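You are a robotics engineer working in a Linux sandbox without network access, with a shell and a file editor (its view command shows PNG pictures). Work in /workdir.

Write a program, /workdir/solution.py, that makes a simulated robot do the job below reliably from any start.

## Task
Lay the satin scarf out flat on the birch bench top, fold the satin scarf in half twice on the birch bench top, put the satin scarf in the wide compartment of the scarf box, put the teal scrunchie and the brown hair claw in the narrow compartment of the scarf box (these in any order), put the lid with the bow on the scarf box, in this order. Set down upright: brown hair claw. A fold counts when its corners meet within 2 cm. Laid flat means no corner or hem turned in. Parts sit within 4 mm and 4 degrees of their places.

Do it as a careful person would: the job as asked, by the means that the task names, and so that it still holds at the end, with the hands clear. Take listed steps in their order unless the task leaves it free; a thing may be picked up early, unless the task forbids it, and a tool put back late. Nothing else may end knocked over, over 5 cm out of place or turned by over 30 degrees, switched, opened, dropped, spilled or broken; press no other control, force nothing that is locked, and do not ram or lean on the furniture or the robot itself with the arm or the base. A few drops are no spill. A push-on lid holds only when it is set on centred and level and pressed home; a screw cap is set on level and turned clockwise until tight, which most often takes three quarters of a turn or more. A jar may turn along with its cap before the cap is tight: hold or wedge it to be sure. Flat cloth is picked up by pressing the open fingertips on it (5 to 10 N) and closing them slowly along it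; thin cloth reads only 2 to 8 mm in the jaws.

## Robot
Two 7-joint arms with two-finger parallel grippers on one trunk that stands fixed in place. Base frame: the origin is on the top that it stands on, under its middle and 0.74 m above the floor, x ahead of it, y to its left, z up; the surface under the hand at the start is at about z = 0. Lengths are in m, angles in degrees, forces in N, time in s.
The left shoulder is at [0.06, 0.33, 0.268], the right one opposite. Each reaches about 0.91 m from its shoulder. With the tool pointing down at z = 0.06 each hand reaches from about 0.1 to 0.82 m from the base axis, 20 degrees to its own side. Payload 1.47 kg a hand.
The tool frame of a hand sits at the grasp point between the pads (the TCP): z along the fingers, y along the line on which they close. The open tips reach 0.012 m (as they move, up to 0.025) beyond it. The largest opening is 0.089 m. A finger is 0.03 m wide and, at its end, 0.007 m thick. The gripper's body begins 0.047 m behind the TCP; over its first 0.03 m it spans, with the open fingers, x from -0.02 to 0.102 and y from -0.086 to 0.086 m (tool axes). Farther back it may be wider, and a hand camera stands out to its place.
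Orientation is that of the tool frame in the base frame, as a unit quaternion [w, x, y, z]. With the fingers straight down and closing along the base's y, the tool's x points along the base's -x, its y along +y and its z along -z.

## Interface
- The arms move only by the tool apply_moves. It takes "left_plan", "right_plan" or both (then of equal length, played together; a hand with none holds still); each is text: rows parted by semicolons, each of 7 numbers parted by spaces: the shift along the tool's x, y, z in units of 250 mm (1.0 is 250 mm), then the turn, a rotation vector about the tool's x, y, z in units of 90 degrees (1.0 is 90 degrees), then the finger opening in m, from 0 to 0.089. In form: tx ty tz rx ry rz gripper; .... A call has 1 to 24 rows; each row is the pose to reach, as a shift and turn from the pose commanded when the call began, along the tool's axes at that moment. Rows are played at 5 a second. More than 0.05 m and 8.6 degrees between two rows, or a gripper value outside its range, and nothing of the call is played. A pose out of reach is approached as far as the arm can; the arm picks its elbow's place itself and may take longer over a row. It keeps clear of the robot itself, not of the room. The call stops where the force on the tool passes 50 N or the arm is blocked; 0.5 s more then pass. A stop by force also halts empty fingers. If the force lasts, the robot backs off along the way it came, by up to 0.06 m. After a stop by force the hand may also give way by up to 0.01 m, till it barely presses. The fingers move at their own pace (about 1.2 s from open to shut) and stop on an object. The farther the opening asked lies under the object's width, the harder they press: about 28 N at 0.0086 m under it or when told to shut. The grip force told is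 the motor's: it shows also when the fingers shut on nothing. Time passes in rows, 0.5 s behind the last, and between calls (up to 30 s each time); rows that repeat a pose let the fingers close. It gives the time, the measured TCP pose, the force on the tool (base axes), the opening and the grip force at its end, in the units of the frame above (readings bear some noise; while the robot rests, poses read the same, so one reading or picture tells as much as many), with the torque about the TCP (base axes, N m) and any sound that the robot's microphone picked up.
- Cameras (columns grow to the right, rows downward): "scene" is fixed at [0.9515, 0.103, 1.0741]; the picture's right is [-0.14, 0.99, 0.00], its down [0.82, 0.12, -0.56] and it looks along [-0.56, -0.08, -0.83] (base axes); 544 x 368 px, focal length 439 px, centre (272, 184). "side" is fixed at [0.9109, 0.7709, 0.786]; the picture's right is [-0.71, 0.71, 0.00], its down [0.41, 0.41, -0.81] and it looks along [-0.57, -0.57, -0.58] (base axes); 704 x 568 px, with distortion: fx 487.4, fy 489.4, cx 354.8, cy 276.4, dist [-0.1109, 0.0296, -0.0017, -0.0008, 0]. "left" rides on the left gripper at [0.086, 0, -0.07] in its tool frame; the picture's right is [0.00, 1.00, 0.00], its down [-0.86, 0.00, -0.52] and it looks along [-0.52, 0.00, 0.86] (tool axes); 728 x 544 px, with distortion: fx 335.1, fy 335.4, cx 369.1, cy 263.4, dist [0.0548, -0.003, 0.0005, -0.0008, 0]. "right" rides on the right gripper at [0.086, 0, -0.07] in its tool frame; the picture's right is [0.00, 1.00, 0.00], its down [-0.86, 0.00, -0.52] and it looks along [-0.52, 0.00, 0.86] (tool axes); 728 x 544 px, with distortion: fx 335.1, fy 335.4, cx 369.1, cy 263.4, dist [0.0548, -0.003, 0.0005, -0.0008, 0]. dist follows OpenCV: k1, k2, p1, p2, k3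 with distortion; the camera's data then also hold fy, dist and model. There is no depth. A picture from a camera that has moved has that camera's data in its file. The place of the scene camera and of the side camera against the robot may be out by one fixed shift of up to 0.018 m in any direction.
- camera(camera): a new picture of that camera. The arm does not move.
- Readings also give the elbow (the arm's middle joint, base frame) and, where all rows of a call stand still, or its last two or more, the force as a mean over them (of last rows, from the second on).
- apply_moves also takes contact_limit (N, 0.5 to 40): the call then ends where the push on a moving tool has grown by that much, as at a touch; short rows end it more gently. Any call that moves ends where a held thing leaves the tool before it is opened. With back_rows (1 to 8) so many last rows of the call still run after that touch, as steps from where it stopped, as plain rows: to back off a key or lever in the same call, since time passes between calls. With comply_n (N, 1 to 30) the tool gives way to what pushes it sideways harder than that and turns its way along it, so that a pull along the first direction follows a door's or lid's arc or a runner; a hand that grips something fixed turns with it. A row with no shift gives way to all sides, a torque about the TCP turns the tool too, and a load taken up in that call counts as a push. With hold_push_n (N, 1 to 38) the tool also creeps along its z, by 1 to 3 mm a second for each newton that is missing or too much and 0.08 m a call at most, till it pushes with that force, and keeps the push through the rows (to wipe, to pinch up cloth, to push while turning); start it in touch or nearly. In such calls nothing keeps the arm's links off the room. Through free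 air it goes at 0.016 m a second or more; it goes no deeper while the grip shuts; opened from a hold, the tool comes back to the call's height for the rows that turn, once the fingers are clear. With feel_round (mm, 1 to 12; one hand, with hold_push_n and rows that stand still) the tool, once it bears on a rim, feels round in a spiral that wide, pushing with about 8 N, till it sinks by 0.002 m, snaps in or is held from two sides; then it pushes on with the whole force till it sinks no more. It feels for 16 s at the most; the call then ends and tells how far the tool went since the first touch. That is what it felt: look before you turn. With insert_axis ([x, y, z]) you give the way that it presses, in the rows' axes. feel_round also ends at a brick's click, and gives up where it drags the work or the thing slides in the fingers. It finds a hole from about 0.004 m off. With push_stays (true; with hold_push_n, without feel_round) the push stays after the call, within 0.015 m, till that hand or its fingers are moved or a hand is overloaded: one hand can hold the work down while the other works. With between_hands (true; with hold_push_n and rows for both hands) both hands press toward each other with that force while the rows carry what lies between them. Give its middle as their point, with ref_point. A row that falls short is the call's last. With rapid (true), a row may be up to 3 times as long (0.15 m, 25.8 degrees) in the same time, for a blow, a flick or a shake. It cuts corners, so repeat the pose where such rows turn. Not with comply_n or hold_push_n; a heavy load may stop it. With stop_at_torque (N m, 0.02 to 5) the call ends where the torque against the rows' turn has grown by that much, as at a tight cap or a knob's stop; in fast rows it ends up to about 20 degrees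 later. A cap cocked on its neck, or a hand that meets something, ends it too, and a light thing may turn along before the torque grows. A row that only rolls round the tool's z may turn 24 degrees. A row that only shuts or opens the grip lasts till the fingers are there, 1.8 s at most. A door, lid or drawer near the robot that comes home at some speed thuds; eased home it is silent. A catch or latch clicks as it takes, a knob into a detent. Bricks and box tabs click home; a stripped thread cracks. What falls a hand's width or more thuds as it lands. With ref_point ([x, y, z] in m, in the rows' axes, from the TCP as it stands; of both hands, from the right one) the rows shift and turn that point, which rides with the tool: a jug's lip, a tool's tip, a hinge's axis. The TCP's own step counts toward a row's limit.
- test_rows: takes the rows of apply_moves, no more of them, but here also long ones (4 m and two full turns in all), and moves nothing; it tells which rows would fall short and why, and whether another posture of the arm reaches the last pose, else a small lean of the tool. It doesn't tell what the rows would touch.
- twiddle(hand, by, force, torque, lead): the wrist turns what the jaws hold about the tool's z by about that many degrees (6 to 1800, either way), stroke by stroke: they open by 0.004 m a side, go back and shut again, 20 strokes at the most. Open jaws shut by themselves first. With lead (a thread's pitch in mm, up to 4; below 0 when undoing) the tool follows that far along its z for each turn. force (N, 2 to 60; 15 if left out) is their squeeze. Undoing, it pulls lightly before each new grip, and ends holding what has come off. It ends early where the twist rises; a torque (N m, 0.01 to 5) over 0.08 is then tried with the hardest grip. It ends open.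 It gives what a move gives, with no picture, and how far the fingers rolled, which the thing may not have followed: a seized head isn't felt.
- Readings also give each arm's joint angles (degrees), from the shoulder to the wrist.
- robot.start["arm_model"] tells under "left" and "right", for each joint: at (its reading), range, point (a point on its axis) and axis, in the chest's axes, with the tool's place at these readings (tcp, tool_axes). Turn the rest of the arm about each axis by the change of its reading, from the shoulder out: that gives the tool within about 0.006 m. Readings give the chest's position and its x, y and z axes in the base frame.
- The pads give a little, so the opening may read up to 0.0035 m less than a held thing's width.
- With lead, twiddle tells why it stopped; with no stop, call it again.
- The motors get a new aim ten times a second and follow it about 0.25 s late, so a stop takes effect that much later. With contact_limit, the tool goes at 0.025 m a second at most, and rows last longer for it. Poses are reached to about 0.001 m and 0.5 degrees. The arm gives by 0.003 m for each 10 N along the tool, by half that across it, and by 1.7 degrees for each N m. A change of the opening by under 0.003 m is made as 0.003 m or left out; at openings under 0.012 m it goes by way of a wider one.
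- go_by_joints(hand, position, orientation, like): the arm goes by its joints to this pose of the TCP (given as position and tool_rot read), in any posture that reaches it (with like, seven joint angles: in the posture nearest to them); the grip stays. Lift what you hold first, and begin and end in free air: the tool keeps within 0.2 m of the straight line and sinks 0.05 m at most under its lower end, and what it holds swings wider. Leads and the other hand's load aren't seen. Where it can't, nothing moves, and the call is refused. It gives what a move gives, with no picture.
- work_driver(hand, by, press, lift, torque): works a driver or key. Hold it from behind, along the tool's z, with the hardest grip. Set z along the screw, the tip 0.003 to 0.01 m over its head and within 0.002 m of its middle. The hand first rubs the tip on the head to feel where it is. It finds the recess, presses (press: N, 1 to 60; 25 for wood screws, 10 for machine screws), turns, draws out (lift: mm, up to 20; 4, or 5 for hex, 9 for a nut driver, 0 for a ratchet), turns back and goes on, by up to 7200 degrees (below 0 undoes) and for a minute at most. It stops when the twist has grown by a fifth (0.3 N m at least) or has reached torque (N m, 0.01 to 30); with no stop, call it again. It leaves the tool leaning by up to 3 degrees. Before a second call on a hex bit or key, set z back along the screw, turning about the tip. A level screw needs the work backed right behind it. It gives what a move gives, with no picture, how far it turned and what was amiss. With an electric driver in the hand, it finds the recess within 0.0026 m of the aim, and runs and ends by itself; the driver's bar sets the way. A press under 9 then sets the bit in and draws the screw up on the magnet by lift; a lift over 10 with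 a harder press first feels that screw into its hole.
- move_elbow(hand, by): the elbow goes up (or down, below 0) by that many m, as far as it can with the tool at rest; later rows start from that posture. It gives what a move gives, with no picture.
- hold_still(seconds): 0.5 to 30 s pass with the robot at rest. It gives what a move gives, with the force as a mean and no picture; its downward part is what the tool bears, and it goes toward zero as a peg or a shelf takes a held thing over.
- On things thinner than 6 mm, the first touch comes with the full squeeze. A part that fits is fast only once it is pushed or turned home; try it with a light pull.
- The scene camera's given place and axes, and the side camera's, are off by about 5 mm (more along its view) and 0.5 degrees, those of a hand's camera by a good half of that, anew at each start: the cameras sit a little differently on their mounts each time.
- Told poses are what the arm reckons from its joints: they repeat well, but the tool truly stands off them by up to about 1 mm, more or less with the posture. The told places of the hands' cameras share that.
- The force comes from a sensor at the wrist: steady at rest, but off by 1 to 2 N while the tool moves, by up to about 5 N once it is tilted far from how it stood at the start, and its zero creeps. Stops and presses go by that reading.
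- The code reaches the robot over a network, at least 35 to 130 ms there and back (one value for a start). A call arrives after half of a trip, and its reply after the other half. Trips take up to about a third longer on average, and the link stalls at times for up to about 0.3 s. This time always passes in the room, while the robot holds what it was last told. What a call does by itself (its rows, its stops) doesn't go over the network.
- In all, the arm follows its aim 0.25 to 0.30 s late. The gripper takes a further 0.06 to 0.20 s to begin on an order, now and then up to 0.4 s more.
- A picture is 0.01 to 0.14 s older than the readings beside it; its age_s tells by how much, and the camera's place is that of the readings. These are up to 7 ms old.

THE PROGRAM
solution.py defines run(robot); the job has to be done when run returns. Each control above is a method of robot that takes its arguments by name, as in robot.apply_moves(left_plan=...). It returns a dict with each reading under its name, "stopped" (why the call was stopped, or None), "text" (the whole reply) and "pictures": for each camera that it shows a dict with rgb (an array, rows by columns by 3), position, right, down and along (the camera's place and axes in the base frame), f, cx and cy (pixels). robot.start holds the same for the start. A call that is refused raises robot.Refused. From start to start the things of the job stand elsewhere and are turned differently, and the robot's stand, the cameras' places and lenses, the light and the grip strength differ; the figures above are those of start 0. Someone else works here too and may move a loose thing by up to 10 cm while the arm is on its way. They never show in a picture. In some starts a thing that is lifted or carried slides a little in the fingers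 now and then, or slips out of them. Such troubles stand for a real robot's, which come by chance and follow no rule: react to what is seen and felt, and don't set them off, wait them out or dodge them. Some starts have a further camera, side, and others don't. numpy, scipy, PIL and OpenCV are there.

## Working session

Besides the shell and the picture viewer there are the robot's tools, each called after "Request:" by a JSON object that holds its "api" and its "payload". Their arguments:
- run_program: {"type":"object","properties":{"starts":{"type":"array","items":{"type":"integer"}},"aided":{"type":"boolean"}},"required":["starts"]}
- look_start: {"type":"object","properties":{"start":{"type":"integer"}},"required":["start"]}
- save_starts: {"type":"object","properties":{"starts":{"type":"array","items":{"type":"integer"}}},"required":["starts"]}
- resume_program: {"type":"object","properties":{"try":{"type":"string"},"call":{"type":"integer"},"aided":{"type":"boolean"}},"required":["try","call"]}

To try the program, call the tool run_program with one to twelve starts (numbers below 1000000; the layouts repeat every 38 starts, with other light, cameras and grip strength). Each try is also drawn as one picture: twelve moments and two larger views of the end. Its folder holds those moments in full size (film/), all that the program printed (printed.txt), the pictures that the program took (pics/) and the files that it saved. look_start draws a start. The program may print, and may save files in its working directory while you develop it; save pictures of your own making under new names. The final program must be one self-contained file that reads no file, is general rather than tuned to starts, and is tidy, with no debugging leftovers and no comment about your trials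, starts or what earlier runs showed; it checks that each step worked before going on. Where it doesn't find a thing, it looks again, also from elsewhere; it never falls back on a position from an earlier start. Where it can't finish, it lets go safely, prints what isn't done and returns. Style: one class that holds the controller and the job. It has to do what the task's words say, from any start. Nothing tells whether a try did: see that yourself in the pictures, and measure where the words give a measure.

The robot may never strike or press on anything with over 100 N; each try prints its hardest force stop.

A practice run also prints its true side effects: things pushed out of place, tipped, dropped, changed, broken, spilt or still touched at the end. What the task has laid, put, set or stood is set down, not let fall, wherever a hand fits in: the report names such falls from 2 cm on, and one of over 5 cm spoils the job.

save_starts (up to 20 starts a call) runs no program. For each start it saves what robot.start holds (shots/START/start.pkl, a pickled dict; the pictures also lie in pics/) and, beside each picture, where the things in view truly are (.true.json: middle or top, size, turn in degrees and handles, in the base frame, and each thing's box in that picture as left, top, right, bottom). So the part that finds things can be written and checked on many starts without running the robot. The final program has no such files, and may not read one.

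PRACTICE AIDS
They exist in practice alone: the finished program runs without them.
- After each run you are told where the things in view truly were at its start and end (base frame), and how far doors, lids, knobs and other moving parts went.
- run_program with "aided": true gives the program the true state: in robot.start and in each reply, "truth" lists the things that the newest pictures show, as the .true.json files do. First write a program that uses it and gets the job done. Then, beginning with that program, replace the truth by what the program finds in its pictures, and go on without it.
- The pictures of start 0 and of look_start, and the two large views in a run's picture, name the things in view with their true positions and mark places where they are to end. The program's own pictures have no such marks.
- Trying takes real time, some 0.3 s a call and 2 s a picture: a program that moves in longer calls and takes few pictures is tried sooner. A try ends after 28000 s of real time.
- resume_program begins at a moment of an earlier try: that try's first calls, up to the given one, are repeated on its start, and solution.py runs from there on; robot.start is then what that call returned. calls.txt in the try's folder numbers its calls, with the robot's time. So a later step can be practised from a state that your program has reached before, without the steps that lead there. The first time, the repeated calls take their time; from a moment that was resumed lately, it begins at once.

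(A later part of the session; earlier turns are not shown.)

```bash
cd /workdir && ls -la . dev dev/src runs && cat dev/mk.sh && cat dev/src/a_head.py dev/src/b_arm.py
```

```text
.:
total 68
drwxr-xr-x  7 agent agent  4096 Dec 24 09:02 .
drwxr-xr-x 22 root  root   4096 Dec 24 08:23 ..
drwxr-xr-x  3 agent agent  4096 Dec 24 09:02 dev
drwxr-xr-x  2 agent agent  4096 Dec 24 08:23 pics
drwxr-xr-x 19 agent agent  4096 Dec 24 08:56 runs
drwxr-xr-x 42 agent agent  4096 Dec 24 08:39 shots
-rw-r--r--  1 agent agent 37556 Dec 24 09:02 solution.py
drwxr-xr-x  3 agent agent  4096 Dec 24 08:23 start0

dev:
total 9168
drwxr-xr-x 3 agent agent    4096 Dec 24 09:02 .
drwxr-xr-x 7 agent agent    4096 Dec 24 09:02 ..
-rw-r--r-- 1 agent agent    5913 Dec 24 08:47 base0.py
-rw-r--r-- 1 agent agent    9276 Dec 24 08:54 base1.py
-rw-r--r-- 1 agent agent     563 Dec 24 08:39 common.py
-rw-r--r-- 1 agent agent    2079 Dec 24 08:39 e1.py
-rw-r--r-- 1 agent agent    5002 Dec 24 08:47 e2.py
-rw-r--r-- 1 agent agent    3660 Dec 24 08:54 e3.py
-rw-r--r-- 1 agent agent    4380 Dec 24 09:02 e4.py
-rw-r--r-- 1 agent agent   30652 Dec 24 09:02 job.py
-rw-r--r-- 1 agent agent       0 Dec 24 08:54 log.txt
-rw-r--r-- 1 agent agent  986069 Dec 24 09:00 m.png
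-rw-r--r-- 1 agent agent  135102 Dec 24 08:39 map.png
-rw-r--r-- 1 agent agent    1363 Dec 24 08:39 map.py
-rwxr-xr-x 1 agent agent     285 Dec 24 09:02 mk.sh
-rw-r--r-- 1 agent agent     585 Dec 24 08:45 mont.py
-rw-r--r-- 1 agent agent     900 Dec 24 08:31 ov.py
-rw-r--r-- 1 agent agent 3535504 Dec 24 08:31 ov0.png
-rw-r--r-- 1 agent agent 3787648 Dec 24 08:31 ov1.png
-rw-r--r-- 1 agent agent  812176 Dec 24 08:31 ov2.png
-rw-r--r-- 1 agent agent    1734 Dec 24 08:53 room.py
drwxr-xr-x 2 agent agent    4096 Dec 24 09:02 src
-rw-r--r-- 1 agent agent     934 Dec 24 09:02 t1.py
-rw-r--r-- 1 agent agent    2524 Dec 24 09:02 wrap.py

dev/src:
total 44
drwxr-xr-x 2 agent agent  4096 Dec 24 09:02 .
drwxr-xr-x 3 agent agent  4096 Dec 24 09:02 ..
-rw-r--r-- 1 agent agent  2708 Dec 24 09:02 a_head.py
-rw-r--r-- 1 agent agent 10259 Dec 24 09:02 b_arm.py
-rw-r--r-- 1 agent agent  3383 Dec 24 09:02 c_see.py
-rw-r--r-- 1 agent agent 14302 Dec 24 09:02 e_scarf.py

runs:
total 76
drwxr-xr-x 19 agent agent 4096 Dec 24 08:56 .
drwxr-xr-x  7 agent agent 4096 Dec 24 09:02 ..
drwxr-xr-x  4 agent agent 4096 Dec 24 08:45 003_start3
drwxr-xr-x  4 agent agent 4096 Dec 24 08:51 004_start19
drwxr-xr-x  4 agent agent 4096 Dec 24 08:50 004_start3
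drwxr-xr-x  4 agent agent 4096 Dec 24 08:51 004_start6
drwxr-xr-x  4 agent agent 4096 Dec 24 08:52 004_start9
drwxr-xr-x  4 agent agent 4096 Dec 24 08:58 005_start133
drwxr-xr-x  4 agent agent 4096 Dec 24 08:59 005_start171
drwxr-xr-x  4 agent agent 4096 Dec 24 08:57 005_start19
drwxr-xr-x  4 agent agent 4096 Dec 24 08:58 005_start209
drwxr-xr-x  4 agent agent 4096 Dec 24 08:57 005_start247
drwxr-xr-x  4 agent agent 4096 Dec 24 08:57 005_start285
drwxr-xr-x  4 agent agent 4096 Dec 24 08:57 005_start323
drwxr-xr-x  4 agent agent 4096 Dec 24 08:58 005_start361
drwxr-xr-x  4 agent agent 4096 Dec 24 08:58 005_start399
drwxr-xr-x  4 agent agent 4096 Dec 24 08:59 005_start437
drwxr-xr-x  4 agent agent 4096 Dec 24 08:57 005_start57
drwxr-xr-x  4 agent agent 4096 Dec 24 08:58 005_start95
#!/bin/bash
# mk.sh experiment.py : dev build;  mk.sh : final build
cd /workdir
if [ -z "$1" ]; then cat dev/src/*.py > solution.py; else cat dev/src/*.py dev/wrap.py dev/$1 > solution.py; fi
cat dev/src/*.py > dev/job.py; python3 -m py_compile solution.py && rm -rf __pycache__; date
"""Spread a scarf, fold it twice, box it with a scrunchie and a hair claw, and put the lid on.

A hand pose is six numbers: the place of the shut fingertips, the heading of the tool's x axis (the side of
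its camera) in degrees, and the level vector, in degrees, by which the wrist leans from over the tips.
"""
import itertools

import cv2
import numpy as np
from scipy import ndimage
from scipy.optimize import least_squares
from scipy.spatial.transform import Rotation

HANDS = ("left", "right")
SIDE = {"left": 1, "right": -1}
OTHER = {"left": "right", "right": "left"}

# The robot
OPEN = 0.088
TIP = 0.026
TIP_HALF_WIDTH = 0.012
CAMERA = np.array([0.086, 0.0, -0.07 - TIP])
UPPER_ARM, FOREARM, FOREARM_KINK, WRIST_OFFSET, WRIST_TO_TIP = 0.2977, 0.3512, 12.75, 0.076, 0.273
HAND_BALLS = np.array([
    [0, 0, -0.025, 0.022], [0, 0.04, -0.09, 0.028], [0, -0.04, -0.09, 0.028], [0, 0.02, -0.14, 0.04],
    [0, -0.02, -0.14, 0.04], [0, 0, -0.2, 0.052], [0, 0, -0.27, 0.052], [0.086, 0, -0.105, 0.026],
    [0.055, 0, -0.14, 0.02]])
CLEAR_HEIGHT = 0.085
MAX_STRAIN = 6.0

# The things
SCARF = 0.30
BITE = 0.036
GRIP_DEPTH = 0.048
BOX = (0.290, 0.216, 0.042)
LID = (0.299, 0.225, 0.016)


class Unfinished(Exception):
    """A step of the job could not be done."""


def unit(v):
    v = np.asarray(v, float)
    return v / np.maximum(np.linalg.norm(v, axis=-1, keepdims=True), 1e-9)


def length(v):
    return np.linalg.norm(v, axis=-1)


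def dot(a, b):
    return np.sum(a * b, axis=-1)


def cross(a, b):
    return a[..., 0] * b[..., 1] - a[..., 1] * b[..., 0]


def heading(v):
    v = np.asarray(v)
    return np.degrees(np.arctan2(v[..., 1], v[..., 0]))


def way(angle):
    return np.stack([np.cos(np.radians(angle)), np.sin(np.radians(angle))], axis=-1)


def leftward(v):
    return np.stack([-v[..., 1], v[..., 0]], axis=-1)


def wrap(angle, period=360):
    return (angle + period / 2) % period - period / 2


def over(value, limit):
    return np.maximum(value - limit, 0)


def pose(xy, z, yaw, lean=(0, 0)):
    return np.array([xy[0], xy[1], z, yaw, lean[0], lean[1]], float)


def shifted(hand_pose, xy=(0, 0), z=0.0):
    return hand_pose + pose(xy, z, 0)


class ScarfJob:
    """The controller of both arms, and the job."""

    def __init__(self, robot):
        self.robot = robot
        self.state = robot.start
        chest = np.array(self.state["chest position"])
        self.shoulder = {h: chest + self.state["arm_model"][h]["point"][0] for h in HANDS}
        self.aim = {h: self.measured(h) for h in HANDS}
        self.opening = {h: OPEN for h in HANDS}
        self.mount = {name: np.zeros(6) for name in HANDS + ("scene",)}
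        self.chance = np.random.default_rng(0)

    # ---- The arms' geometry

    @staticmethod
    def rotation(poses):
        poses = np.asarray(poses)
        zero = np.zeros(poses.shape[:-1])
        lean = Rotation.from_rotvec(np.stack([-poses[..., 5], poses[..., 4], zero], axis=-1), degrees=True)
        return lean * Rotation.from_euler("ZX", np.stack([poses[..., 3], zero + 180], axis=-1), degrees=True)

    def bearing(self, hand, place):
        return heading(np.asarray(place)[..., :2] - self.shoulder[hand][:2])

    def measured(self, hand):
        w, x, y, z = self.state[hand + "_tool_rot"]
        turn = Rotation.from_quat([x, y, z, w])
        along = turn.apply([0, 0, 1])
        tip = self.state[hand + "_position"] + TIP * along
        lean = -unit(along[:2]) * heading([-along[2], length(along[:2])])
        yaw = heading((Rotation.from_rotvec([lean[1], -lean[0], 0], degrees=True) * turn).apply([1, 0, 0]))
        near = self.bearing(hand, tip) + SIDE[hand] * self.state[hand + "_joint angles"][6]
        return pose(tip, tip[2], near + wrap(yaw - near), lean)

    def arm_shape(self, hand, poses):
        """Balls that enclose hand and forearm, and how awkward each pose is for the arm with its elbow up."""
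        axes = self.rotation(poses).as_matrix()
        along, shoulder = axes[:, :, 2], self.shoulder[hand]
        flange = poses[:, :3] - WRIST_TO_TIP * along
        outward = unit((flange - shoulder) * [1, 1, 0])
        forearm = outward
        for _ in range(3):
            offset = forearm + 0.5 * outward
            offset = unit(offset - dot(offset, along)[:, None] * along)
            wrist = flange - WRIST_OFFSET * offset
            reach, line = length(wrist - shoulder), unit(wrist - shoulder)
            upward = unit([0, 0, 1] - line[:, 2:] * line)
            rise = np.arccos(np.clip((reach**2 + FOREARM**2 - UPPER_ARM**2) / (2 * reach * FOREARM), -1, 1))[:, None]
            elbow = wrist - FOREARM * (line * np.cos(rise) - upward * np.sin(rise))
            rise = rise + np.radians(FOREARM_KINK)
            forearm = line * np.cos(rise) - upward * np.sin(rise)
        bend = np.degrees(np.arctan2(dot(forearm, offset), dot(forearm, along)))
        roll = np.abs(poses[:, 3] - heading(outward))
        centres = np.concatenate([poses[:, None, :3] + np.einsum("nij,kj->nki", axes, HAND_BALLS[:, :3]),
                                  np.linspace(wrist, elbow, 5, axis=1)[:, :4]], axis=1)
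        radii = np.r_[HAND_BALLS[:, 3], [0.058] * 4]
        to_trunk = (length(centres[..., :2]) - radii).min(axis=1)
        to_bases = np.min([(length(centres[:, :-4, :2] - base[:2]) - radii[:-4]).min(axis=1)
                           for base in self.shoulder.values()], axis=0)
        strain = (20 * over(reach, 0.59) + 600 * over(reach, 0.632) + 10 * over(0.23, reach) + 300 * over(0.17, reach)
                  + 0.05 * over(20, bend) + 0.3 * over(5, bend) + 0.02 * over(roll, 100) + 0.4 * over(roll, 155)
                  + 20 * over(dot(shoulder - elbow, outward), 0.07)
                  + 300 * over(0.075, to_trunk) + 300 * over(0.09, to_bases))
        return centres, radii, strain

    def strain(self, paths):
        """How awkward paths of equal length, by hand, are at their worst, nearness of the arms included."""
        shapes = [self.arm_shape(hand, np.atleast_2d(path)) for hand, path in paths.items()]
        total = sum(shape[2].max() for shape in shapes)
        return total + self.crowding(*shapes) if len(shapes) == 2 else total

    @staticmethod
    def crowding(one, other):
        gap = (length(one[0][:, :, None] - other[0][:, None]) - one[1][:, None] - other[1]).min()
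        return 30 * over(0.03, gap) + 600 * over(0.012, gap)

    def easiest(self, choices):
        """From lists of (cost, path) by hand, the paths that go best together, and their strain.

        The jaws are the same after half a turn, so each path is also tried that way round.
        """
        short_lists = []
        for hand, options in choices.items():
            rated = []
            for cost, path in options:
                path = np.atleast_2d(path)
                roll = np.mean(path[:, 3] - self.bearing(hand, path))
                for wanted in (wrap(roll), wrap(roll + 180)):
                    turned = path + pose((0, 0), 0, wanted - roll)
                    shape = self.arm_shape(hand, turned)
                    detour = 0.001 * abs(turned[0, 3] - self.aim[hand][3])
                    rated.append((cost + detour + shape[2].max(), turned, shape))
            short_lists.append(sorted(rated, key=lambda entry: entry[0])[:12])
        best = (np.inf, None)
        for group in itertools.product(*short_lists):
            cost = sum(entry[0] for entry in group)
            if len(group) == 2 and cost < best[0]:
                cost += self.crowding(group[0][2], group[1][2])
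            if cost < best[0]:
                best = (cost, {hand: entry[1] for hand, entry in zip(choices, group)})
        return best

    # ---- Moving

    def force(self, hand):
        return np.array(self.state.get(hand + "_mean force", self.state[hand + "_wrist_force"]))

    def gap(self, hand):
        return self.state[hand + "_finger_gap"]

    def rows_text(self, hand, poses, openings):
        start = self.rotation(self.aim[hand])
        turns = self.rotation(poses)
        shifts = poses[:, :3] - turns.apply([0, 0, TIP]) - self.aim[hand][:3] + start.apply([0, 0, TIP])
        rows = np.c_[start.inv().apply(shifts) / 0.25, (start.inv() * turns).as_rotvec(degrees=True) / 90, openings]
        return "; ".join(" ".join(f"{value:.5f}" for value in row) for row in rows)

    def play(self, rows, openings=None, **options):
        """Play rows of poses, by hand. True if the hands got to the end of them."""
        count = len(next(iter(rows.values())))
        rows = {hand: np.array(poses) for hand, poses in rows.items()}
        openings = {hand: np.broadcast_to((openings or {}).get(hand, self.opening[hand]), count) for hand in rows}
        for part in np.array_split(np.arange(count), -(-count // 24)):
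            plans = {hand + "_plan": self.rows_text(hand, rows[hand][part], openings[hand][part]) for hand in rows}
            self.state = self.robot.apply_moves(**plans, **options)
            arrived = not self.state["stopped"]
            for hand in rows:
                wanted, now = rows[hand][part[-1]], self.measured(hand)
                miss = length(now[:3] - wanted[:3]) + 0.002 * length(now[3:] - wanted[3:])
                miss -= 0.0006 * length(self.force(hand))
                self.opening[hand] = openings[hand][part[-1]]
                self.aim[hand] = now if self.state["stopped"] or "hold_push_n" in options or miss > 0.003 else wanted
                arrived = arrived and (miss < 0.012 or "hold_push_n" in options)
            if not arrived:
                return False
        return True

    def move(self, paths, step=0.035, openings=None, rest=0, **options):
        """Go in straight lines through poses, by hand, in steps of a row."""
        keys = {hand: np.vstack([self.aim[hand], path]) for hand, path in paths.items()}
        legs = np.array([np.diff(path, axis=0) for path in keys.values()])
        counts = np.maximum(length(legs[..., :3]) / step, (np.abs(legs[..., 3]) + length(legs[..., 4:])) / 8.4)
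        counts = np.maximum(np.ceil(counts.max(axis=0)), 1).astype(int)
        rows = {hand: np.vstack([np.linspace(a, b, n + 1)[1:] for a, b, n in zip(path, path[1:], counts)]
                                + [path[-1]] * rest) for hand, path in keys.items()}
        return self.play(rows, openings, **options)

    def set_jaws(self, hands, opening):
        for _ in range(3):
            if self.play({hand: [self.aim[hand]] for hand in hands}, {hand: opening for hand in hands}):
                break

    def rest_pose(self, hand):
        return pose(self.shoulder[hand][:2] + 0.38 * way(25 * SIDE[hand]), 0.17, 0)

    def route(self, hand, goal):
        """Long rows to a pose: up clear of the things, then round the shoulder."""
        start = self.aim[hand]
        raised = shifted(start, z=over(CLEAR_HEIGHT, start[2]))
        count = max(length(goal[:3] - raised[:3]) / 0.075, (abs(goal[3] - start[3]) + length(goal[4:] - start[4:])) / 22)
        rows = np.linspace(raised, goal, int(count) + 2)
        ends = rows[[0, -1], :2] - self.shoulder[hand][:2]
        rows[:, :2] = self.shoulder[hand][:2] + (np.linspace(*length(ends), len(rows))[:, None]
                                                 * way(np.linspace(*heading(ends), len(rows))))
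        rows[1:-1, 0] = np.maximum(rows[1:-1, 0], np.sqrt(over(0.22**2, rows[1:-1, 1] ** 2)))
        return rows if raised[2] > start[2] + 0.01 else rows[1:]

    def travel(self, goals, opening=OPEN):
        """Bring empty hands to poses through the air; a hand without a goal gets out of the way."""
        resting = {hand: self.rest_pose(hand) for hand in HANDS}
        openings = {hand: opening for hand in goals}
        goals = {**resting, **goals}
        for _ in range(4):
            routes = {hand: self.route(hand, goals[hand]) for hand in HANDS}
            if self.play_apart(routes, openings):
                return
            self.play_apart({hand: self.route(hand, resting[hand]) for hand in HANDS}, None, anyhow=True)
        raise Unfinished("the arms cannot get to where they are needed")

    def play_apart(self, routes, openings, anyhow=False):
        """Play both routes together or, where the arms would meet, one after the other."""
        timings = []
        for waits in ({}, {"left": len(routes["right"])}, {"right": len(routes["left"])}):
            count = max(waits.get(hand, 0) + len(routes[hand]) for hand in HANDS)
            rows = {hand: np.vstack([self.aim[hand]] * waits.get(hand, 0) + [routes[hand]]
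                                    + [routes[hand][-1]] * count)[:count] for hand in HANDS}
            crowding = self.crowding(*[self.arm_shape(hand, rows[hand]) for hand in HANDS])
            timings.append((crowding + bool(waits), rows))
        crowding, rows = min(timings, key=lambda timing: timing[0])
        return (anyhow or crowding < MAX_STRAIN + 1) and self.play(rows, openings, rapid=True)
```

```bash
cd /workdir && cat dev/src/c_see.py dev/src/e_scarf.py
```

```text
    # ---- Seeing

    def picture(self, camera):
        return dict(self.robot.camera(camera=camera)["pictures"][camera], camera=camera)

    def lens(self, picture, mount=None):
        """The camera's place and axes, corrected for how it sits on its mount, and its matrix and distortion."""
        mount = self.mount[picture["camera"]] if mount is None else mount
        axes = np.column_stack([picture["right"], picture["down"], picture["along"]])
        matrix = np.array([[picture["f"], 0, picture["cx"]], [0, picture.get("fy", picture["f"]), picture["cy"]],
                           [0, 0, 1]])
        return (picture["position"] + axes @ mount[:3], axes @ cv2.Rodrigues(mount[3:])[0], matrix,
                np.array(picture.get("dist", np.zeros(5)), float))

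    def rays(self, picture, pixels):
        """The directions of pixels in the camera's axes."""
        flat = cv2.undistortPoints(np.array(pixels, float).reshape(-1, 1, 2), *self.lens(picture)[2:])[:, 0]
        return np.c_[flat, np.ones(len(flat))]

    def on_level(self, picture, pixels, z=0.0):
        place, axes = self.lens(picture)[:2]
        rays = self.rays(picture, pixels) @ axes.T
        return place[:2] + rays[:, :2] * (z - place[2]) / np.minimum(rays[:, 2:], -0.02)

    def to_pixels(self, picture, places, z=0.0):
        place, axes, matrix, (k1, k2, p1, p2, k3) = self.lens(picture)
        seen = (np.asarray(places) - place[:2]) @ axes[:2] + np.multiply.outer(z - place[2], axes[2])
        x, y = np.moveaxis(seen[..., :2] / np.maximum(seen[..., 2:], 1e-3), -1, 0)
        square = np.minimum(x * x + y * y, 3)
        gain = 1 + square * (k1 + square * (k2 + square * k3)) + np.clip(2 * p1 * y + 2 * p2 * x, -0.1, 0.1)
        return np.stack([x * gain + p2 * square, y * gain + p1 * square], axis=-1) * matrix.diagonal()[:2] + matrix[:2, 2]

    @staticmethod
    def channels(picture, blur=0.7):
        return cv2.GaussianBlur(picture["rgb"].astype(np.float32), (0, 0), blur).transpose(2, 0, 1)

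    def teal(self, picture):
        red, green, blue = self.channels(picture)
        return (np.minimum(green, blue) - red > 0.2 * (green + 15)) & (blue < 1.5 * green)

    @staticmethod
    def blobs(mask):
        found = cv2.findContours(mask.astype(np.uint8), cv2.RETR_EXTERNAL, cv2.CHAIN_APPROX_NONE)[0]
        return [contour[:, 0] for contour in found if len(contour) > 8]

    @staticmethod
    def area(outline):
        return cv2.contourArea(outline.astype(np.float32))

    def view_pose(self, hand, place, height, yaws=range(-180, 180, 15)):
        """The easiest pose, and its strain, that shows a place from above in the part of the picture free of fingers."""
        yaws = np.array(yaws, float)
        poses = np.c_[np.zeros((len(yaws), 3)), yaws, -17 * way(yaws)]
        poses[:, :3] = np.r_[place, height] - self.rotation(poses).apply(CAMERA)
        poses[:, 3] = self.bearing(hand, poses) + wrap(yaws - self.bearing(hand, poses))
        strain = self.arm_shape(hand, poses)[2] + 0.002 * np.abs(poses[:, 3] - self.aim[hand][3])
        return strain.min(), poses[strain.argmin()]

    def look_down(self, place, height, hands=HANDS):
        views = {hand: self.view_pose(hand, place, height) for hand in hands}
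        hand = min(views, key=lambda name: views[name][0])
        self.travel({hand: views[hand][1]})
        return self.picture(hand)

    # ---- The scarf as it lies

    def scarf_in(self, picture):
        """The outline of the largest teal patch, anticlockwise in steps of 2 mm, and whether all of it is in view."""
        patches = [(self.on_level(picture, blob, 0.001), blob) for blob in self.blobs(self.teal(picture))]
        patches = [patch for patch in patches if length(patch[0].mean(axis=0) - (0.35, 0)) < 0.5]
        outline, blob = max(patches, key=lambda patch: self.area(patch[0]), default=(None, None))
        if outline is None or self.area(outline) < 0.008:
            return None, False
        if cv2.contourArea(outline.astype(np.float32), oriented=True) < 0:
            outline = outline[::-1]
        outline = ndimage.gaussian_filter1d(outline, 1.0, axis=0, mode="wrap")
        outline = np.vstack([outline, outline[0]])
        run = np.r_[0, np.cumsum(length(np.diff(outline, axis=0)))]
        outline = np.column_stack([np.interp(np.arange(0, run[-1], 0.002), run, axis) for axis in outline.T])
        return outline, self.in_clear_view(picture, blob).all()

    @staticmethod
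    def in_clear_view(picture, pixels):
        """Which pixels lie inside the picture and, for a hand's camera, off its open fingers."""
        rows, columns = picture["rgb"].shape[:2]
        x, y = pixels[..., 0], pixels[..., 1]
        inside = (x > 1) & (x < columns - 2) & (y > 1) & (y < rows - 2)
        if picture["camera"] not in HANDS:
            return inside
        aside, below = np.abs(x - picture["cx"]) / picture["f"], (y - picture["cy"]) / picture["f"]
        return inside & (below < 0.72) & ((below < 0.14) | (aside < 0.3) | (aside > 0.42 + 1.1 * below))

    def look_at_scarf(self):
        height = 0.45
        for _ in range(4):
            picture = self.look_down(self.scarf_place, height)
            outline, whole = self.scarf_in(picture)
            if outline is None:
                self.travel({})
                picture = self.picture("scene")
                outline = self.scarf_in(picture)[0]
            if outline is not None:
                self.scarf_place = np.array(cv2.minEnclosingCircle(outline.astype(np.float32))[0])
            if whole:
                break
            height = 0.53
        if outline is None:
            raise Unfinished("the scarf is nowhere to be seen")
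        return outline, picture

    def tips_of(self, outline, picture):
        """The outline's points as (doubt, index, place, way inward); a bare corner of one layer has little doubt."""
        def angles(span):
            ahead, behind = np.roll(outline, -span, axis=0) - outline, np.roll(outline, span, axis=0) - outline
            return np.degrees(np.arctan2(cross(ahead, behind), dot(ahead, behind))) % 360

        close, middle, wide = angles(4), angles(9), angles(20)
        shade = np.log(self.channels(picture, 0.8)[1] + 10)
        creases = np.hypot(*np.gradient(shade))
        tips = []
        for index in np.flatnonzero((close == ndimage.minimum_filter1d(close, 11, mode="wrap")) & (middle < 150)):
            around = np.roll(outline, -index, axis=0) - outline[index]
            ahead, behind = unit(around[15]), unit(around[-15])
            inward = way(heading(ahead) + (heading(behind) - heading(ahead)) % 360 / 2)
            crooked = np.abs(cross(ahead, around[:22])).max() + np.abs(cross(behind, around[-21:])).max()
            fan = outline[index] + np.arange(0.012, 0.05, 0.002)[:, None, None] * way(
                heading(inward) + np.linspace(-0.3, 0.3, 15) * min(wide[index], 120))
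            x, y = self.to_pixels(picture, fan.reshape(-1, 2)).T
            creased = np.percentile(ndimage.map_coordinates(creases, [y, x], order=1), 97)
            doubt = (over(abs(middle[index] - 92), 6) / 20 + over(abs(wide[index] - 88), 8) / 25
                     + over(close[index], 108) / 15 + over(crooked, 0.005) / 0.01 + over(creased, 0.04) / 0.06)
            tips.append((doubt, index, outline[index] - 0.002 * inward, inward))
        return sorted(tips, key=lambda tip: tip[0])

    @staticmethod
    def corners_of(outline):
        """The four corners of a roughly oblong outline, anticlockwise."""
        turn = cv2.minAreaRect(outline.astype(np.float32))[2]
        return np.array([outline[np.argmax(outline @ out)] + 0.002 * out for out in way(turn + np.arange(45, 360, 90))])

    def lies_flat(self, outline):
        corners = self.corners_of(outline)
        sides = length(corners - np.roll(corners, 1, axis=0))
        diagonals = length(corners[:2] - corners[2:])
        return (self.area(outline) > 0.95 * SCARF**2 and sides.min() > SCARF - 0.012
                and diagonals.min() > SCARF * 2**0.5 - 0.012)

    # ---- Handling cloth

    @staticmethod
    def pinch_poses(place, inward):
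        """Shut poses, with their costs, that pinch at a place; the hand may lean about the line of its jaws."""
        ridge = leftward(inward)
        return [(0.04 * abs(lean), pose(place - np.sign(lean) * 0.6 * TIP_HALF_WIDTH * ridge,
                                        TIP_HALF_WIDTH * np.sin(np.radians(abs(lean))), heading(ridge), lean * ridge))
                for lean in (0, 10, -10, 20, -20)]

    def pinch(self, shut, inward, bite, push=7):
        """Press the open tips on the cloth and gather a bite of it against the inner finger, which stays put."""
        spread = {hand: shifted(shut[hand], -inward[hand] * bite / 2) for hand in shut}
        self.travel({hand: shifted(spread[hand], z=CLEAR_HEIGHT) for hand in shut}, bite)
        self.move({hand: [shifted(spread[hand], z=0.015), shifted(spread[hand], z=0.002)] for hand in shut})
        shares = np.r_[0, 0, np.linspace(0.2, 1, 5)]
        rows = {hand: [shifted(self.aim[hand], share * inward[hand] * bite / 2) for share in shares] for hand in shut}
        if not self.play(rows, {hand: (1 - shares) * bite for hand in shut}, hold_push_n=push):
            self.set_jaws(shut, 0.0)
        self.move({hand: shifted(self.aim[hand], z=0.012) for hand in shut}, step=0.006)
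        return self.holding(shut)

    def holding(self, hands):
        return [hand for hand in hands if self.gap(hand) > 0.0006]

    def let_go(self, outward, bite):
        """Open the jaws low over the bench, giving the bite back outward, and rise."""
        shares = np.linspace(0.25, 1, 4)
        rows = {hand: [shifted(self.aim[hand], share * out * bite / 2) for share in shares]
                + [shifted(self.aim[hand], out * bite * 0.6, z) for z in (0.004, 0.015, 0.035, 0.06, CLEAR_HEIGHT)]
                for hand, out in outward.items()}
        if not self.play(rows, {hand: np.r_[np.maximum(shares * bite, 0.014), [bite] * 5] for hand in outward}):
            self.set_jaws(outward, bite)

    # ---- Laying the scarf flat

    def plan_lay(self, tips, sense):
        """Both hands, on the given tips, hang the scarf out and lay it down along (1) or against (-1) the work area."""
        ahead, left = sense * self.work_ahead, leftward(self.work_ahead)
        places = {hand: tip[2] + GRIP_DEPTH * tip[3] for hand, tip in tips.items()}
        between = unit(places["left"] - places["right"])
        width = np.clip(length(places["left"] - places["right"]) - 0.012, 0.11, 0.22)
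        turn = wrap(heading(left) - heading(between))
        choices = {}
        for hand, (_, _, _, inward) in tips.items():
            corner_way = unit(-ahead - SIDE[hand] * left)
            twist = turn + np.clip(wrap(heading(corner_way) - heading(inward) - turn), -100, 100)
            choices[hand] = []
            for (cost, grip), lean in itertools.product(self.pinch_poses(places[hand], inward), (0, 12)):
                def held(along, z, apart):
                    return pose(self.work_place + along * ahead + SIDE[hand] * left * apart / 2, z, grip[3] + twist,
                                lean * (SIDE[hand] * left * (apart < 0.2) + self.work_ahead * (z < 0.1)))

                hung = held(-0.2, 0.31, width)
                lifted = np.linspace(shifted(grip, z=0.06), hung, 5)
                middles = np.linspace((places["left"] + places["right"]) / 2, self.work_place - 0.2 * ahead, 5)
                spans = np.linspace(length(places["left"] - places["right"]) - 0.006, width, 5)
                lifted[:, :2] = middles + SIDE[hand] * spans[:, None] / 2 * way(heading(between) + np.linspace(0, turn, 5))
                lifted[:, 2] = (0.08, 0.21, 0.28, 0.31, 0.31)
                choices[hand].append((cost + 0.01 * lean, np.vstack([grip, lifted, held(0.117, 0.005, 0.235)])))
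        strain, paths = self.easiest(choices)
        flipped = dot(tips["left"][3] + tips["right"][3], leftward(between)) * sense < 0
        return strain + 0.004 * abs(turn) + 0.6 * flipped, paths

    def lay_by_two(self, tips, sense, paths):
        ahead, left = sense * self.work_ahead, leftward(self.work_ahead)
        hands = self.pinch({hand: paths[hand][0] for hand in HANDS}, {hand: tips[hand][3] for hand in HANDS}, BITE)
        if len(hands) == 2:
            self.move({hand: paths[hand][1:-1] for hand in HANDS}, step=0.04, rest=2)
        if len(self.holding(HANDS)) == 2:
            self.pull_taut(left)
        hands = self.holding(HANDS)
        if len(hands) < 2:
            return self.lay_by_one(hands)
        middle = (self.aim["left"][:2] + self.aim["right"][:2]) / 2
        lays = {}
        for hand in HANDS:
            lays[hand] = np.linspace(self.aim[hand], paths[hand][-1], 5)[[1, 2, 4, 4]]
            lays[hand][:, :2] = self.aim[hand][:2] - middle + self.work_place + np.outer([-0.13, -0.02, 0.09, 0.117], ahead)
            lays[hand][:, 2] = (0.25, 0.14, 0.025, 0.007)
        self.move(lays, step=0.03)
        hands = self.holding(HANDS)
        if hands and self.aim[hands[0]][2] > 0.03:
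            return self.lay_by_one(hands[:1])
        self.let_go({hand: unit(ahead + SIDE[hand] * left) for hand in HANDS}, BITE)
        self.scarf_place = self.work_place

    def pull_taut(self, left):
        """Part the hands till the hem between them is straight, then ease it."""
        def part(by, **options):
            self.move({hand: shifted(self.aim[hand], SIDE[hand] * left * by / 2) for hand in HANDS}, **options)

        def tension():
            return (self.force("right") - self.force("left"))[:2] @ left / 2

        for _ in range(3):
            room = 0.27 - length(self.aim["left"][:2] - self.aim["right"][:2])
            if tension() > 1.0 or room < 0.003 or len(self.holding(HANDS)) < 2:
                break
            part(room, step=0.003, contact_limit=2.5)
        if tension() > 1.0:
            part(-0.003 - 0.0008 * tension())

    def drag_path(self, hand, grip, inward):
        """One hand hangs the scarf from a tip and trails it out across the work area: (cost, path) choices."""
        choices = []
        for angle in range(45, 360, 90):
            ahead = way(heading(self.work_ahead) + angle)
            yaw = grip[3] + np.clip(wrap(heading(-ahead) - heading(inward)), -90, 90)
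            path = [grip, pose(grip, max(grip[2], 0.2), (grip[3] + yaw) / 2)]
            path += [pose(self.work_place + along * ahead, z, yaw)
                     for along, z in ((-0.2, 0.39), (-0.03, 0.2), (0.15, 0.03), (0.19, 0.007))]
            choices.append((0.003 * abs(wrap(heading(-ahead) - heading(inward))), np.array(path)))
        return choices

    def lay_by_one(self, hands, inward=None):
        if not hands:
            return self.set_jaws(HANDS, BITE)
        hand = hands[0]
        self.set_jaws([OTHER[hand]], OPEN)
        away = unit(self.aim[OTHER[hand]][:2] - self.aim[hand][:2])
        if length(self.aim[OTHER[hand]][:3] - self.rest_pose(OTHER[hand])[:3]) > 0.02:
            self.move({OTHER[hand]: shifted(self.aim[OTHER[hand]], 0.06 * away, 0.07)})
            self.play({OTHER[hand]: self.route(OTHER[hand], self.rest_pose(OTHER[hand]))}, rapid=True)
        choices = self.drag_path(hand, self.aim[hand], away if inward is None else inward)
        path = min(choices, key=lambda choice: choice[0] + self.strain({hand: choice[1][1:]}))[1]
        self.move({hand: path[1:]}, step=0.045)
        self.let_go({hand: unit(path[-1, :2] - path[-2, :2])}, BITE)
        self.scarf_place = self.work_place

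    def spread_once(self, outline, picture, unrest):
        tips = [tip for tip in self.tips_of(outline, picture) if self.room_to_pinch(tip[2], tip[3])][:6]
        pairs = []
        for one, other in itertools.combinations(tips, 2):
            apart = length(one[2] - other[2])
            steps = abs(one[1] - other[1])
            hem = 0.002 * min(steps, len(outline) - steps)
            if 0.15 < apart < SCARF + 0.015:
                doubt = one[0] + other[0] + 10 * over(SCARF - 0.02, apart) + 15 * over(hem, SCARF + 0.03)
                pairs.append((doubt + unrest * self.chance.random(), one, other))
        best = (np.inf,)
        for doubt, one, other in sorted(pairs, key=lambda pair: pair[0])[:4]:
            for left, right in ((one, other), (other, one)):
                for sense in (1, -1):
                    if doubt < best[0] and unit(left[2] - right[2])[1] > -0.5:
                        strain, paths = self.plan_lay({"left": left, "right": right}, sense)
                        if strain < MAX_STRAIN and doubt + strain / 2 < best[0]:
                            best = (doubt + strain / 2, {"left": left, "right": right}, sense, paths)
        if best[0] < 8:
            return self.lay_by_two(*best[1:])
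        singles = []
        for (doubt, _, place, inward), hand in itertools.product(tips, HANDS):
            strain, paths = self.easiest({hand: self.pinch_poses(place + GRIP_DEPTH * inward, inward)})
            if strain < MAX_STRAIN:
                singles.append((doubt + strain / 2 + unrest * self.chance.random(), hand, paths[hand][0], inward))
        _, hand, grip, inward = min(singles, key=lambda single: single[0])
        self.lay_by_one(self.pinch({hand: grip}, {hand: inward}, BITE), inward)

    def lay_flat(self):
        for attempt in range(8):
            outline, picture = self.look_at_scarf()
            if self.lies_flat(outline):
                return outline
            self.spread_once(outline, picture, 0.3 * attempt)
        raise Unfinished("the scarf does not lie flat")
```

```bash
cd /workdir && cat dev/wrap.py dev/e4.py dev/mont.py dev/common.py
```

```text
import os,re,time,pickle,traceback,builtins
_log=open('log.txt','w',buffering=1)
def log(*a):
    builtins.print(*[np.round(x,3).tolist() if isinstance(x,(np.ndarray,float)) else x for x in a],file=_log)
class Spy:
    def __init__(s,robot):
        s.r=robot;s.start=dict(robot.start);s.Refused=robot.Refused;s.n=0;s.T={};s.t0=time.time();s.note(s.start)
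        if 'left_position' not in s.start: s.start.update(robot.hold_still(seconds=.5))
        s.start.setdefault('arm_model',{'left':{'point':[[.06,.33,0]]},'right':{'point':[[.06,-.33,0]]}})
        s.t=s.start['time_s']
    def note(s,r):
        for t in r.get('truth',[]): s.T[t['name']]=t
    def camera(s,camera):
        r=s.r.camera(camera=camera);s.n+=1;s.note(r);p=dict(r['pictures'][camera],camera=camera,truth=dict(s.T))
        cv2.imwrite('p%03d_%s.png'%(s.n,camera),p.pop('rgb')[...,::-1]);pickle.dump(p,open('p%03d_%s.pkl'%(s.n,camera),'wb'))
        t=s.T.get('satin scarf',{})
        log('  pic',s.n,camera,t.get('own_corners'),t.get('lies_open'),t.get('top_z'));return r
    def __getattr__(s,name):
        def call(**k):
            w=time.time();r=getattr(s.r,name)(**k);s.n+=1
            if 'time_s' in r:
                hs=[h for h in HANDS if h+'_plan' in k] or HANDS
                log('    #%d %s rows %d %s t=%.0f dt=%.1f w=%.0f'%(s.n,name[:5],k.get(hs[0]+'_plan','').count(';')+1,{a:b for a,b in k.items() if 'plan' not in a} or '',r['time_s'],r['time_s']-s.t,time.time()-w),
                    *['|%s %s F%s gap %s/%s J%s'%(h[0],np.round(r[h+'_position'],3).tolist(),r[h+'_wrist_force'],r[h+'_finger_gap'],r[h+'_finger_force'],np.int32(r[h+'_joint angles']).tolist()) for h in hs])
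                s.t=r['time_s']
                x=[l for l in r['text'].split('\n') if not re.match(r'(left_|right_|chest|time_s|left joints|right joints)',l)]
                if x: log('   !',s.n,' / '.join(x)[:260])
            return r
        return call
def traced(cls,names):
    for n in names:
        def mk(f,n):
            def g(self,*a,**k):
                log('>',n,'#%d'%self.robot.n);r=f(self,*a,**k)
                if r is not None and len(repr(r))<200: log('<',n,r)
                return r
            return g
        if hasattr(cls,n): setattr(cls,n,mk(getattr(cls,n),n))
def run(robot):
    start=int(re.findall(r'start(\d+)',os.getcwd())[0]);spy=Spy(robot)
    try: main(spy,start)
    except Exception: log('CRASH',traceback.format_exc());builtins.print('crash')
    log('END t=%.0f wall=%.0f'%(spy.t,time.time()-spy.t0))

class Dev(ScarfJob):
    def room_to_pinch(s,place,inward):
        for n in('scarf box','scarf box lid','small dish'):
            t=s.robot.T.get(n)
            if t:
                for p in(place,place+.05*inward):
                    d=p-t['centre'][:2];a=way(t['yaw'])
                    if abs(d@a)<t['size'][0]/2+.015 and abs(d@leftward(a))<t['size'][1]/2+.015:return False
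        return True
    def lies_flat(s,o):
        c=s.corners_of(o);log('flat?',s.area(o)/.09,length(c-np.roll(c,1,0)),length(c[:2]-c[2:]));return super().lies_flat(o)
    def lay_by_two(s,tips,sense,paths):
        C=np.array(s.robot.T['satin scarf']['own_corners'])[:,:2]
        log('TWO',sense,*[(h,round(float(t[0]),2),int(length(C-t[2]).argmin()),round(float(length(C-t[2]).min()),3)) for h,t in tips.items()]);return super().lay_by_two(tips,sense,paths)
    def pull_taut(s,left):
        super().pull_taut(left);log('TAUT',float(length(s.aim['left'][:2]-s.aim['right'][:2])))
    def fold(s,C,edges,kind,a0,bite,dyaw,lean,sweep,one=False):
        best=(np.inf,)
        for i in edges:
            A=[C[i],C[(i+1)%4]];B=[C[i-1],C[(i+2)%4]]
            u=unit(B[0]+B[1]-A[0]-A[1]);e=unit(A[1]-A[0])
            for order in(HANDS,HANDS[::-1]):
                ch={};inw={};out={}
                for h,a,b,v in list(zip(order,A,B,(e,-e)))[:1 if one else 2]:
                    if one:a,b=(A[0]+A[1])/2,(B[0]+B[1])/2
                    d={'G':unit(u+v),'E':v,'F':u}[kind];off={'G':0*u,'E':.011*u,'F':.013*v}[kind]+d*(a0+bite)
                    if one: off=off-(off@v)*v+(v*bite/2 if kind=='E' else 0)
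                    inw[h]=d;out[h]=-(d-2*(d@u)*u);ch[h]=[]
                    for cost,g in s.pinch_poses(a+off,d):
                        o=g[:2]-a;end=pose(b+o-2*(o@u)*u,.010+(.004 if len(edges)==2 else 0),g[3]+np.sign(cross(u,v))*dyaw,(g[4:]@v)*v+lean*u)
                        t=np.linspace(0,1,9)[:,None];p=g+(end-g)*(1-np.cos(np.pi*t))/2;p[:,3:]=(g+(end-g)*t)[:,3:];p[:,2]+=.42*length(end[:2]-g[:2])*np.sin(np.pi*t[:,0])
                        ch[h].append((cost,p))
                c,paths=s.easiest(ch)
                if c<best[0]:best=(c,paths,inw,out,u)
        c,paths,inw,out,u=best;log('FOLD plan',c,u,*[p[0] for p in paths.values()])
        if c>MAX_STRAIN+2:return False
        hs=s.pinch({h:p[0] for h,p in paths.items()},inw,bite);log('FOLD held',hs,[s.gap(h) for h in paths])
        for h in paths:s.picture(h)
        if len(hs)<len(paths):
            s.let_go({h:-inw[h] for h in paths},bite);return False
        s.move({h:p[1:5] for h,p in paths.items()},step=.045);s.picture('side')
        s.move({h:p[5:] for h,p in paths.items()},step=.045)
        for h in paths:s.picture(h)
        if sweep:
            s.set_jaws(paths,.02);s.move({h:shifted(s.aim[h],(out[h] if kind!='E' else u)*.04,-.002) for h in paths},step=.015)
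        s.let_go(out,bite);return True
traced(Dev,['lay_by_one','pinch','let_go','look_at_scarf'])
def errs(j):
    C=np.array(j.robot.T['satin scarf']['own_corners']);return np.array([length(C[a]-C[b]) for a,b in((0,1),(1,2),(2,3),(3,0),(0,2),(1,3))])
V1=[('G',.012,.036,0,0,0),('G',.012,.036,0,30,0),('G',.012,.036,90,0,0),('G',.012,.036,45,20,0),('G',.012,.036,0,0,1),('E',.012,.03,0,0,0),('E',.012,.03,0,30,0),('E',.012,.03,45,15,0),('F',.008,.03,0,0,0),('F',.008,.03,0,30,0),('F',.008,.03,0,0,1),('F',-.002,.03,0,15,0)]
STARTS=[3,10,18,19,27,28,32,35,15,9,11,6]
def main(robot,start):
    j=Dev(robot);T=robot.T;k=STARTS.index(start%38)
    def ext(n,s):
        t=T[n];a=way(t['yaw']);return t['centre'][1]+s*(abs(a[1])*t['size'][0]+abs(a[0])*t['size'][1])/2
    j.work_place=np.array([.42,(ext('scarf box',-1)+ext('scarf box lid',1))/2]);j.work_ahead=np.array([1.,0]);j.scarf_place=np.array(T['satin scarf']['centre'][:2])
    o=j.lay_flat();log('FLAT t=',robot.t)
    v=V1[k];log('V1',v)
    if not j.fold(j.corners_of(o),range(4),*v):
        o=j.lay_flat()
        if not j.fold(j.corners_of(o),range(4),v[0],v[1]+.008,v[2]+.006,*v[3:]):return
    o=j.look_at_scarf()[0];log('ERR1',errs(j))
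    if np.sort(errs(j))[1]>.05:return
    C=j.corners_of(o);sides=length(np.roll(C,-1,0)-C);log('sides',sides);ed=(0,2) if sides[0]<sides[1] else (1,3)
    v=[('F',.012,.04,0,15,0,False),('F',.012,.04,0,30,0,True),('E',.012,.04,0,30,0,True)][k%3];log('V2',v)
    j.fold(C,ed,*v);o=j.look_at_scarf()[0];log('ERR2',errs(j))
import sys,glob,os
from common import *
# mont.py rundir ncols scale patterns...
d,n,s=sys.argv[1],int(sys.argv[2]),float(sys.argv[3])
fs=[f for p in sys.argv[4:] for f in sorted(glob.glob(f'/workdir/runs/{d}*/{p}')) if f.endswith(('.png','.jpg'))]
ims=[]
for f in fs:
    im=cv2.imread(f);k=s if s<10 else s/im.shape[1];im=cv2.resize(im,None,fx=k,fy=k,interpolation=cv2.INTER_AREA if k<1 else cv2.INTER_CUBIC);cv2.putText(im,f.split('/')[3]+' '+os.path.basename(f)[:-4],(3,14),0,.45,(0,0,255),1);ims.append(im)
g=grid(ims,n);cv2.imwrite('/workdir/dev/m.png',g);print(len(fs),g.shape)
import pickle,numpy as np,json,sys,cv2,glob
def load(s):
    d=pickle.load(open(f'/workdir/shots/{s}/start.pkl','rb'))
    T={}
    for f in glob.glob(f'/workdir/shots/{s}/pics/*.true.json'):
        for t in json.load(open(f))['things']: T[t['name']]=t
    return d,T
def grid(ims,n):
    ims=list(ims)
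    h=max(i.shape[0] for i in ims);w=max(i.shape[1] for i in ims)
    ims=[np.pad(i,((0,h-i.shape[0]),(0,w-i.shape[1]),(0,0))) for i in ims]
    while len(ims)%n: ims.append(ims[0]*0)
    return np.vstack([np.hstack(ims[i:i+n]) for i in range(0,len(ims),n)])
```

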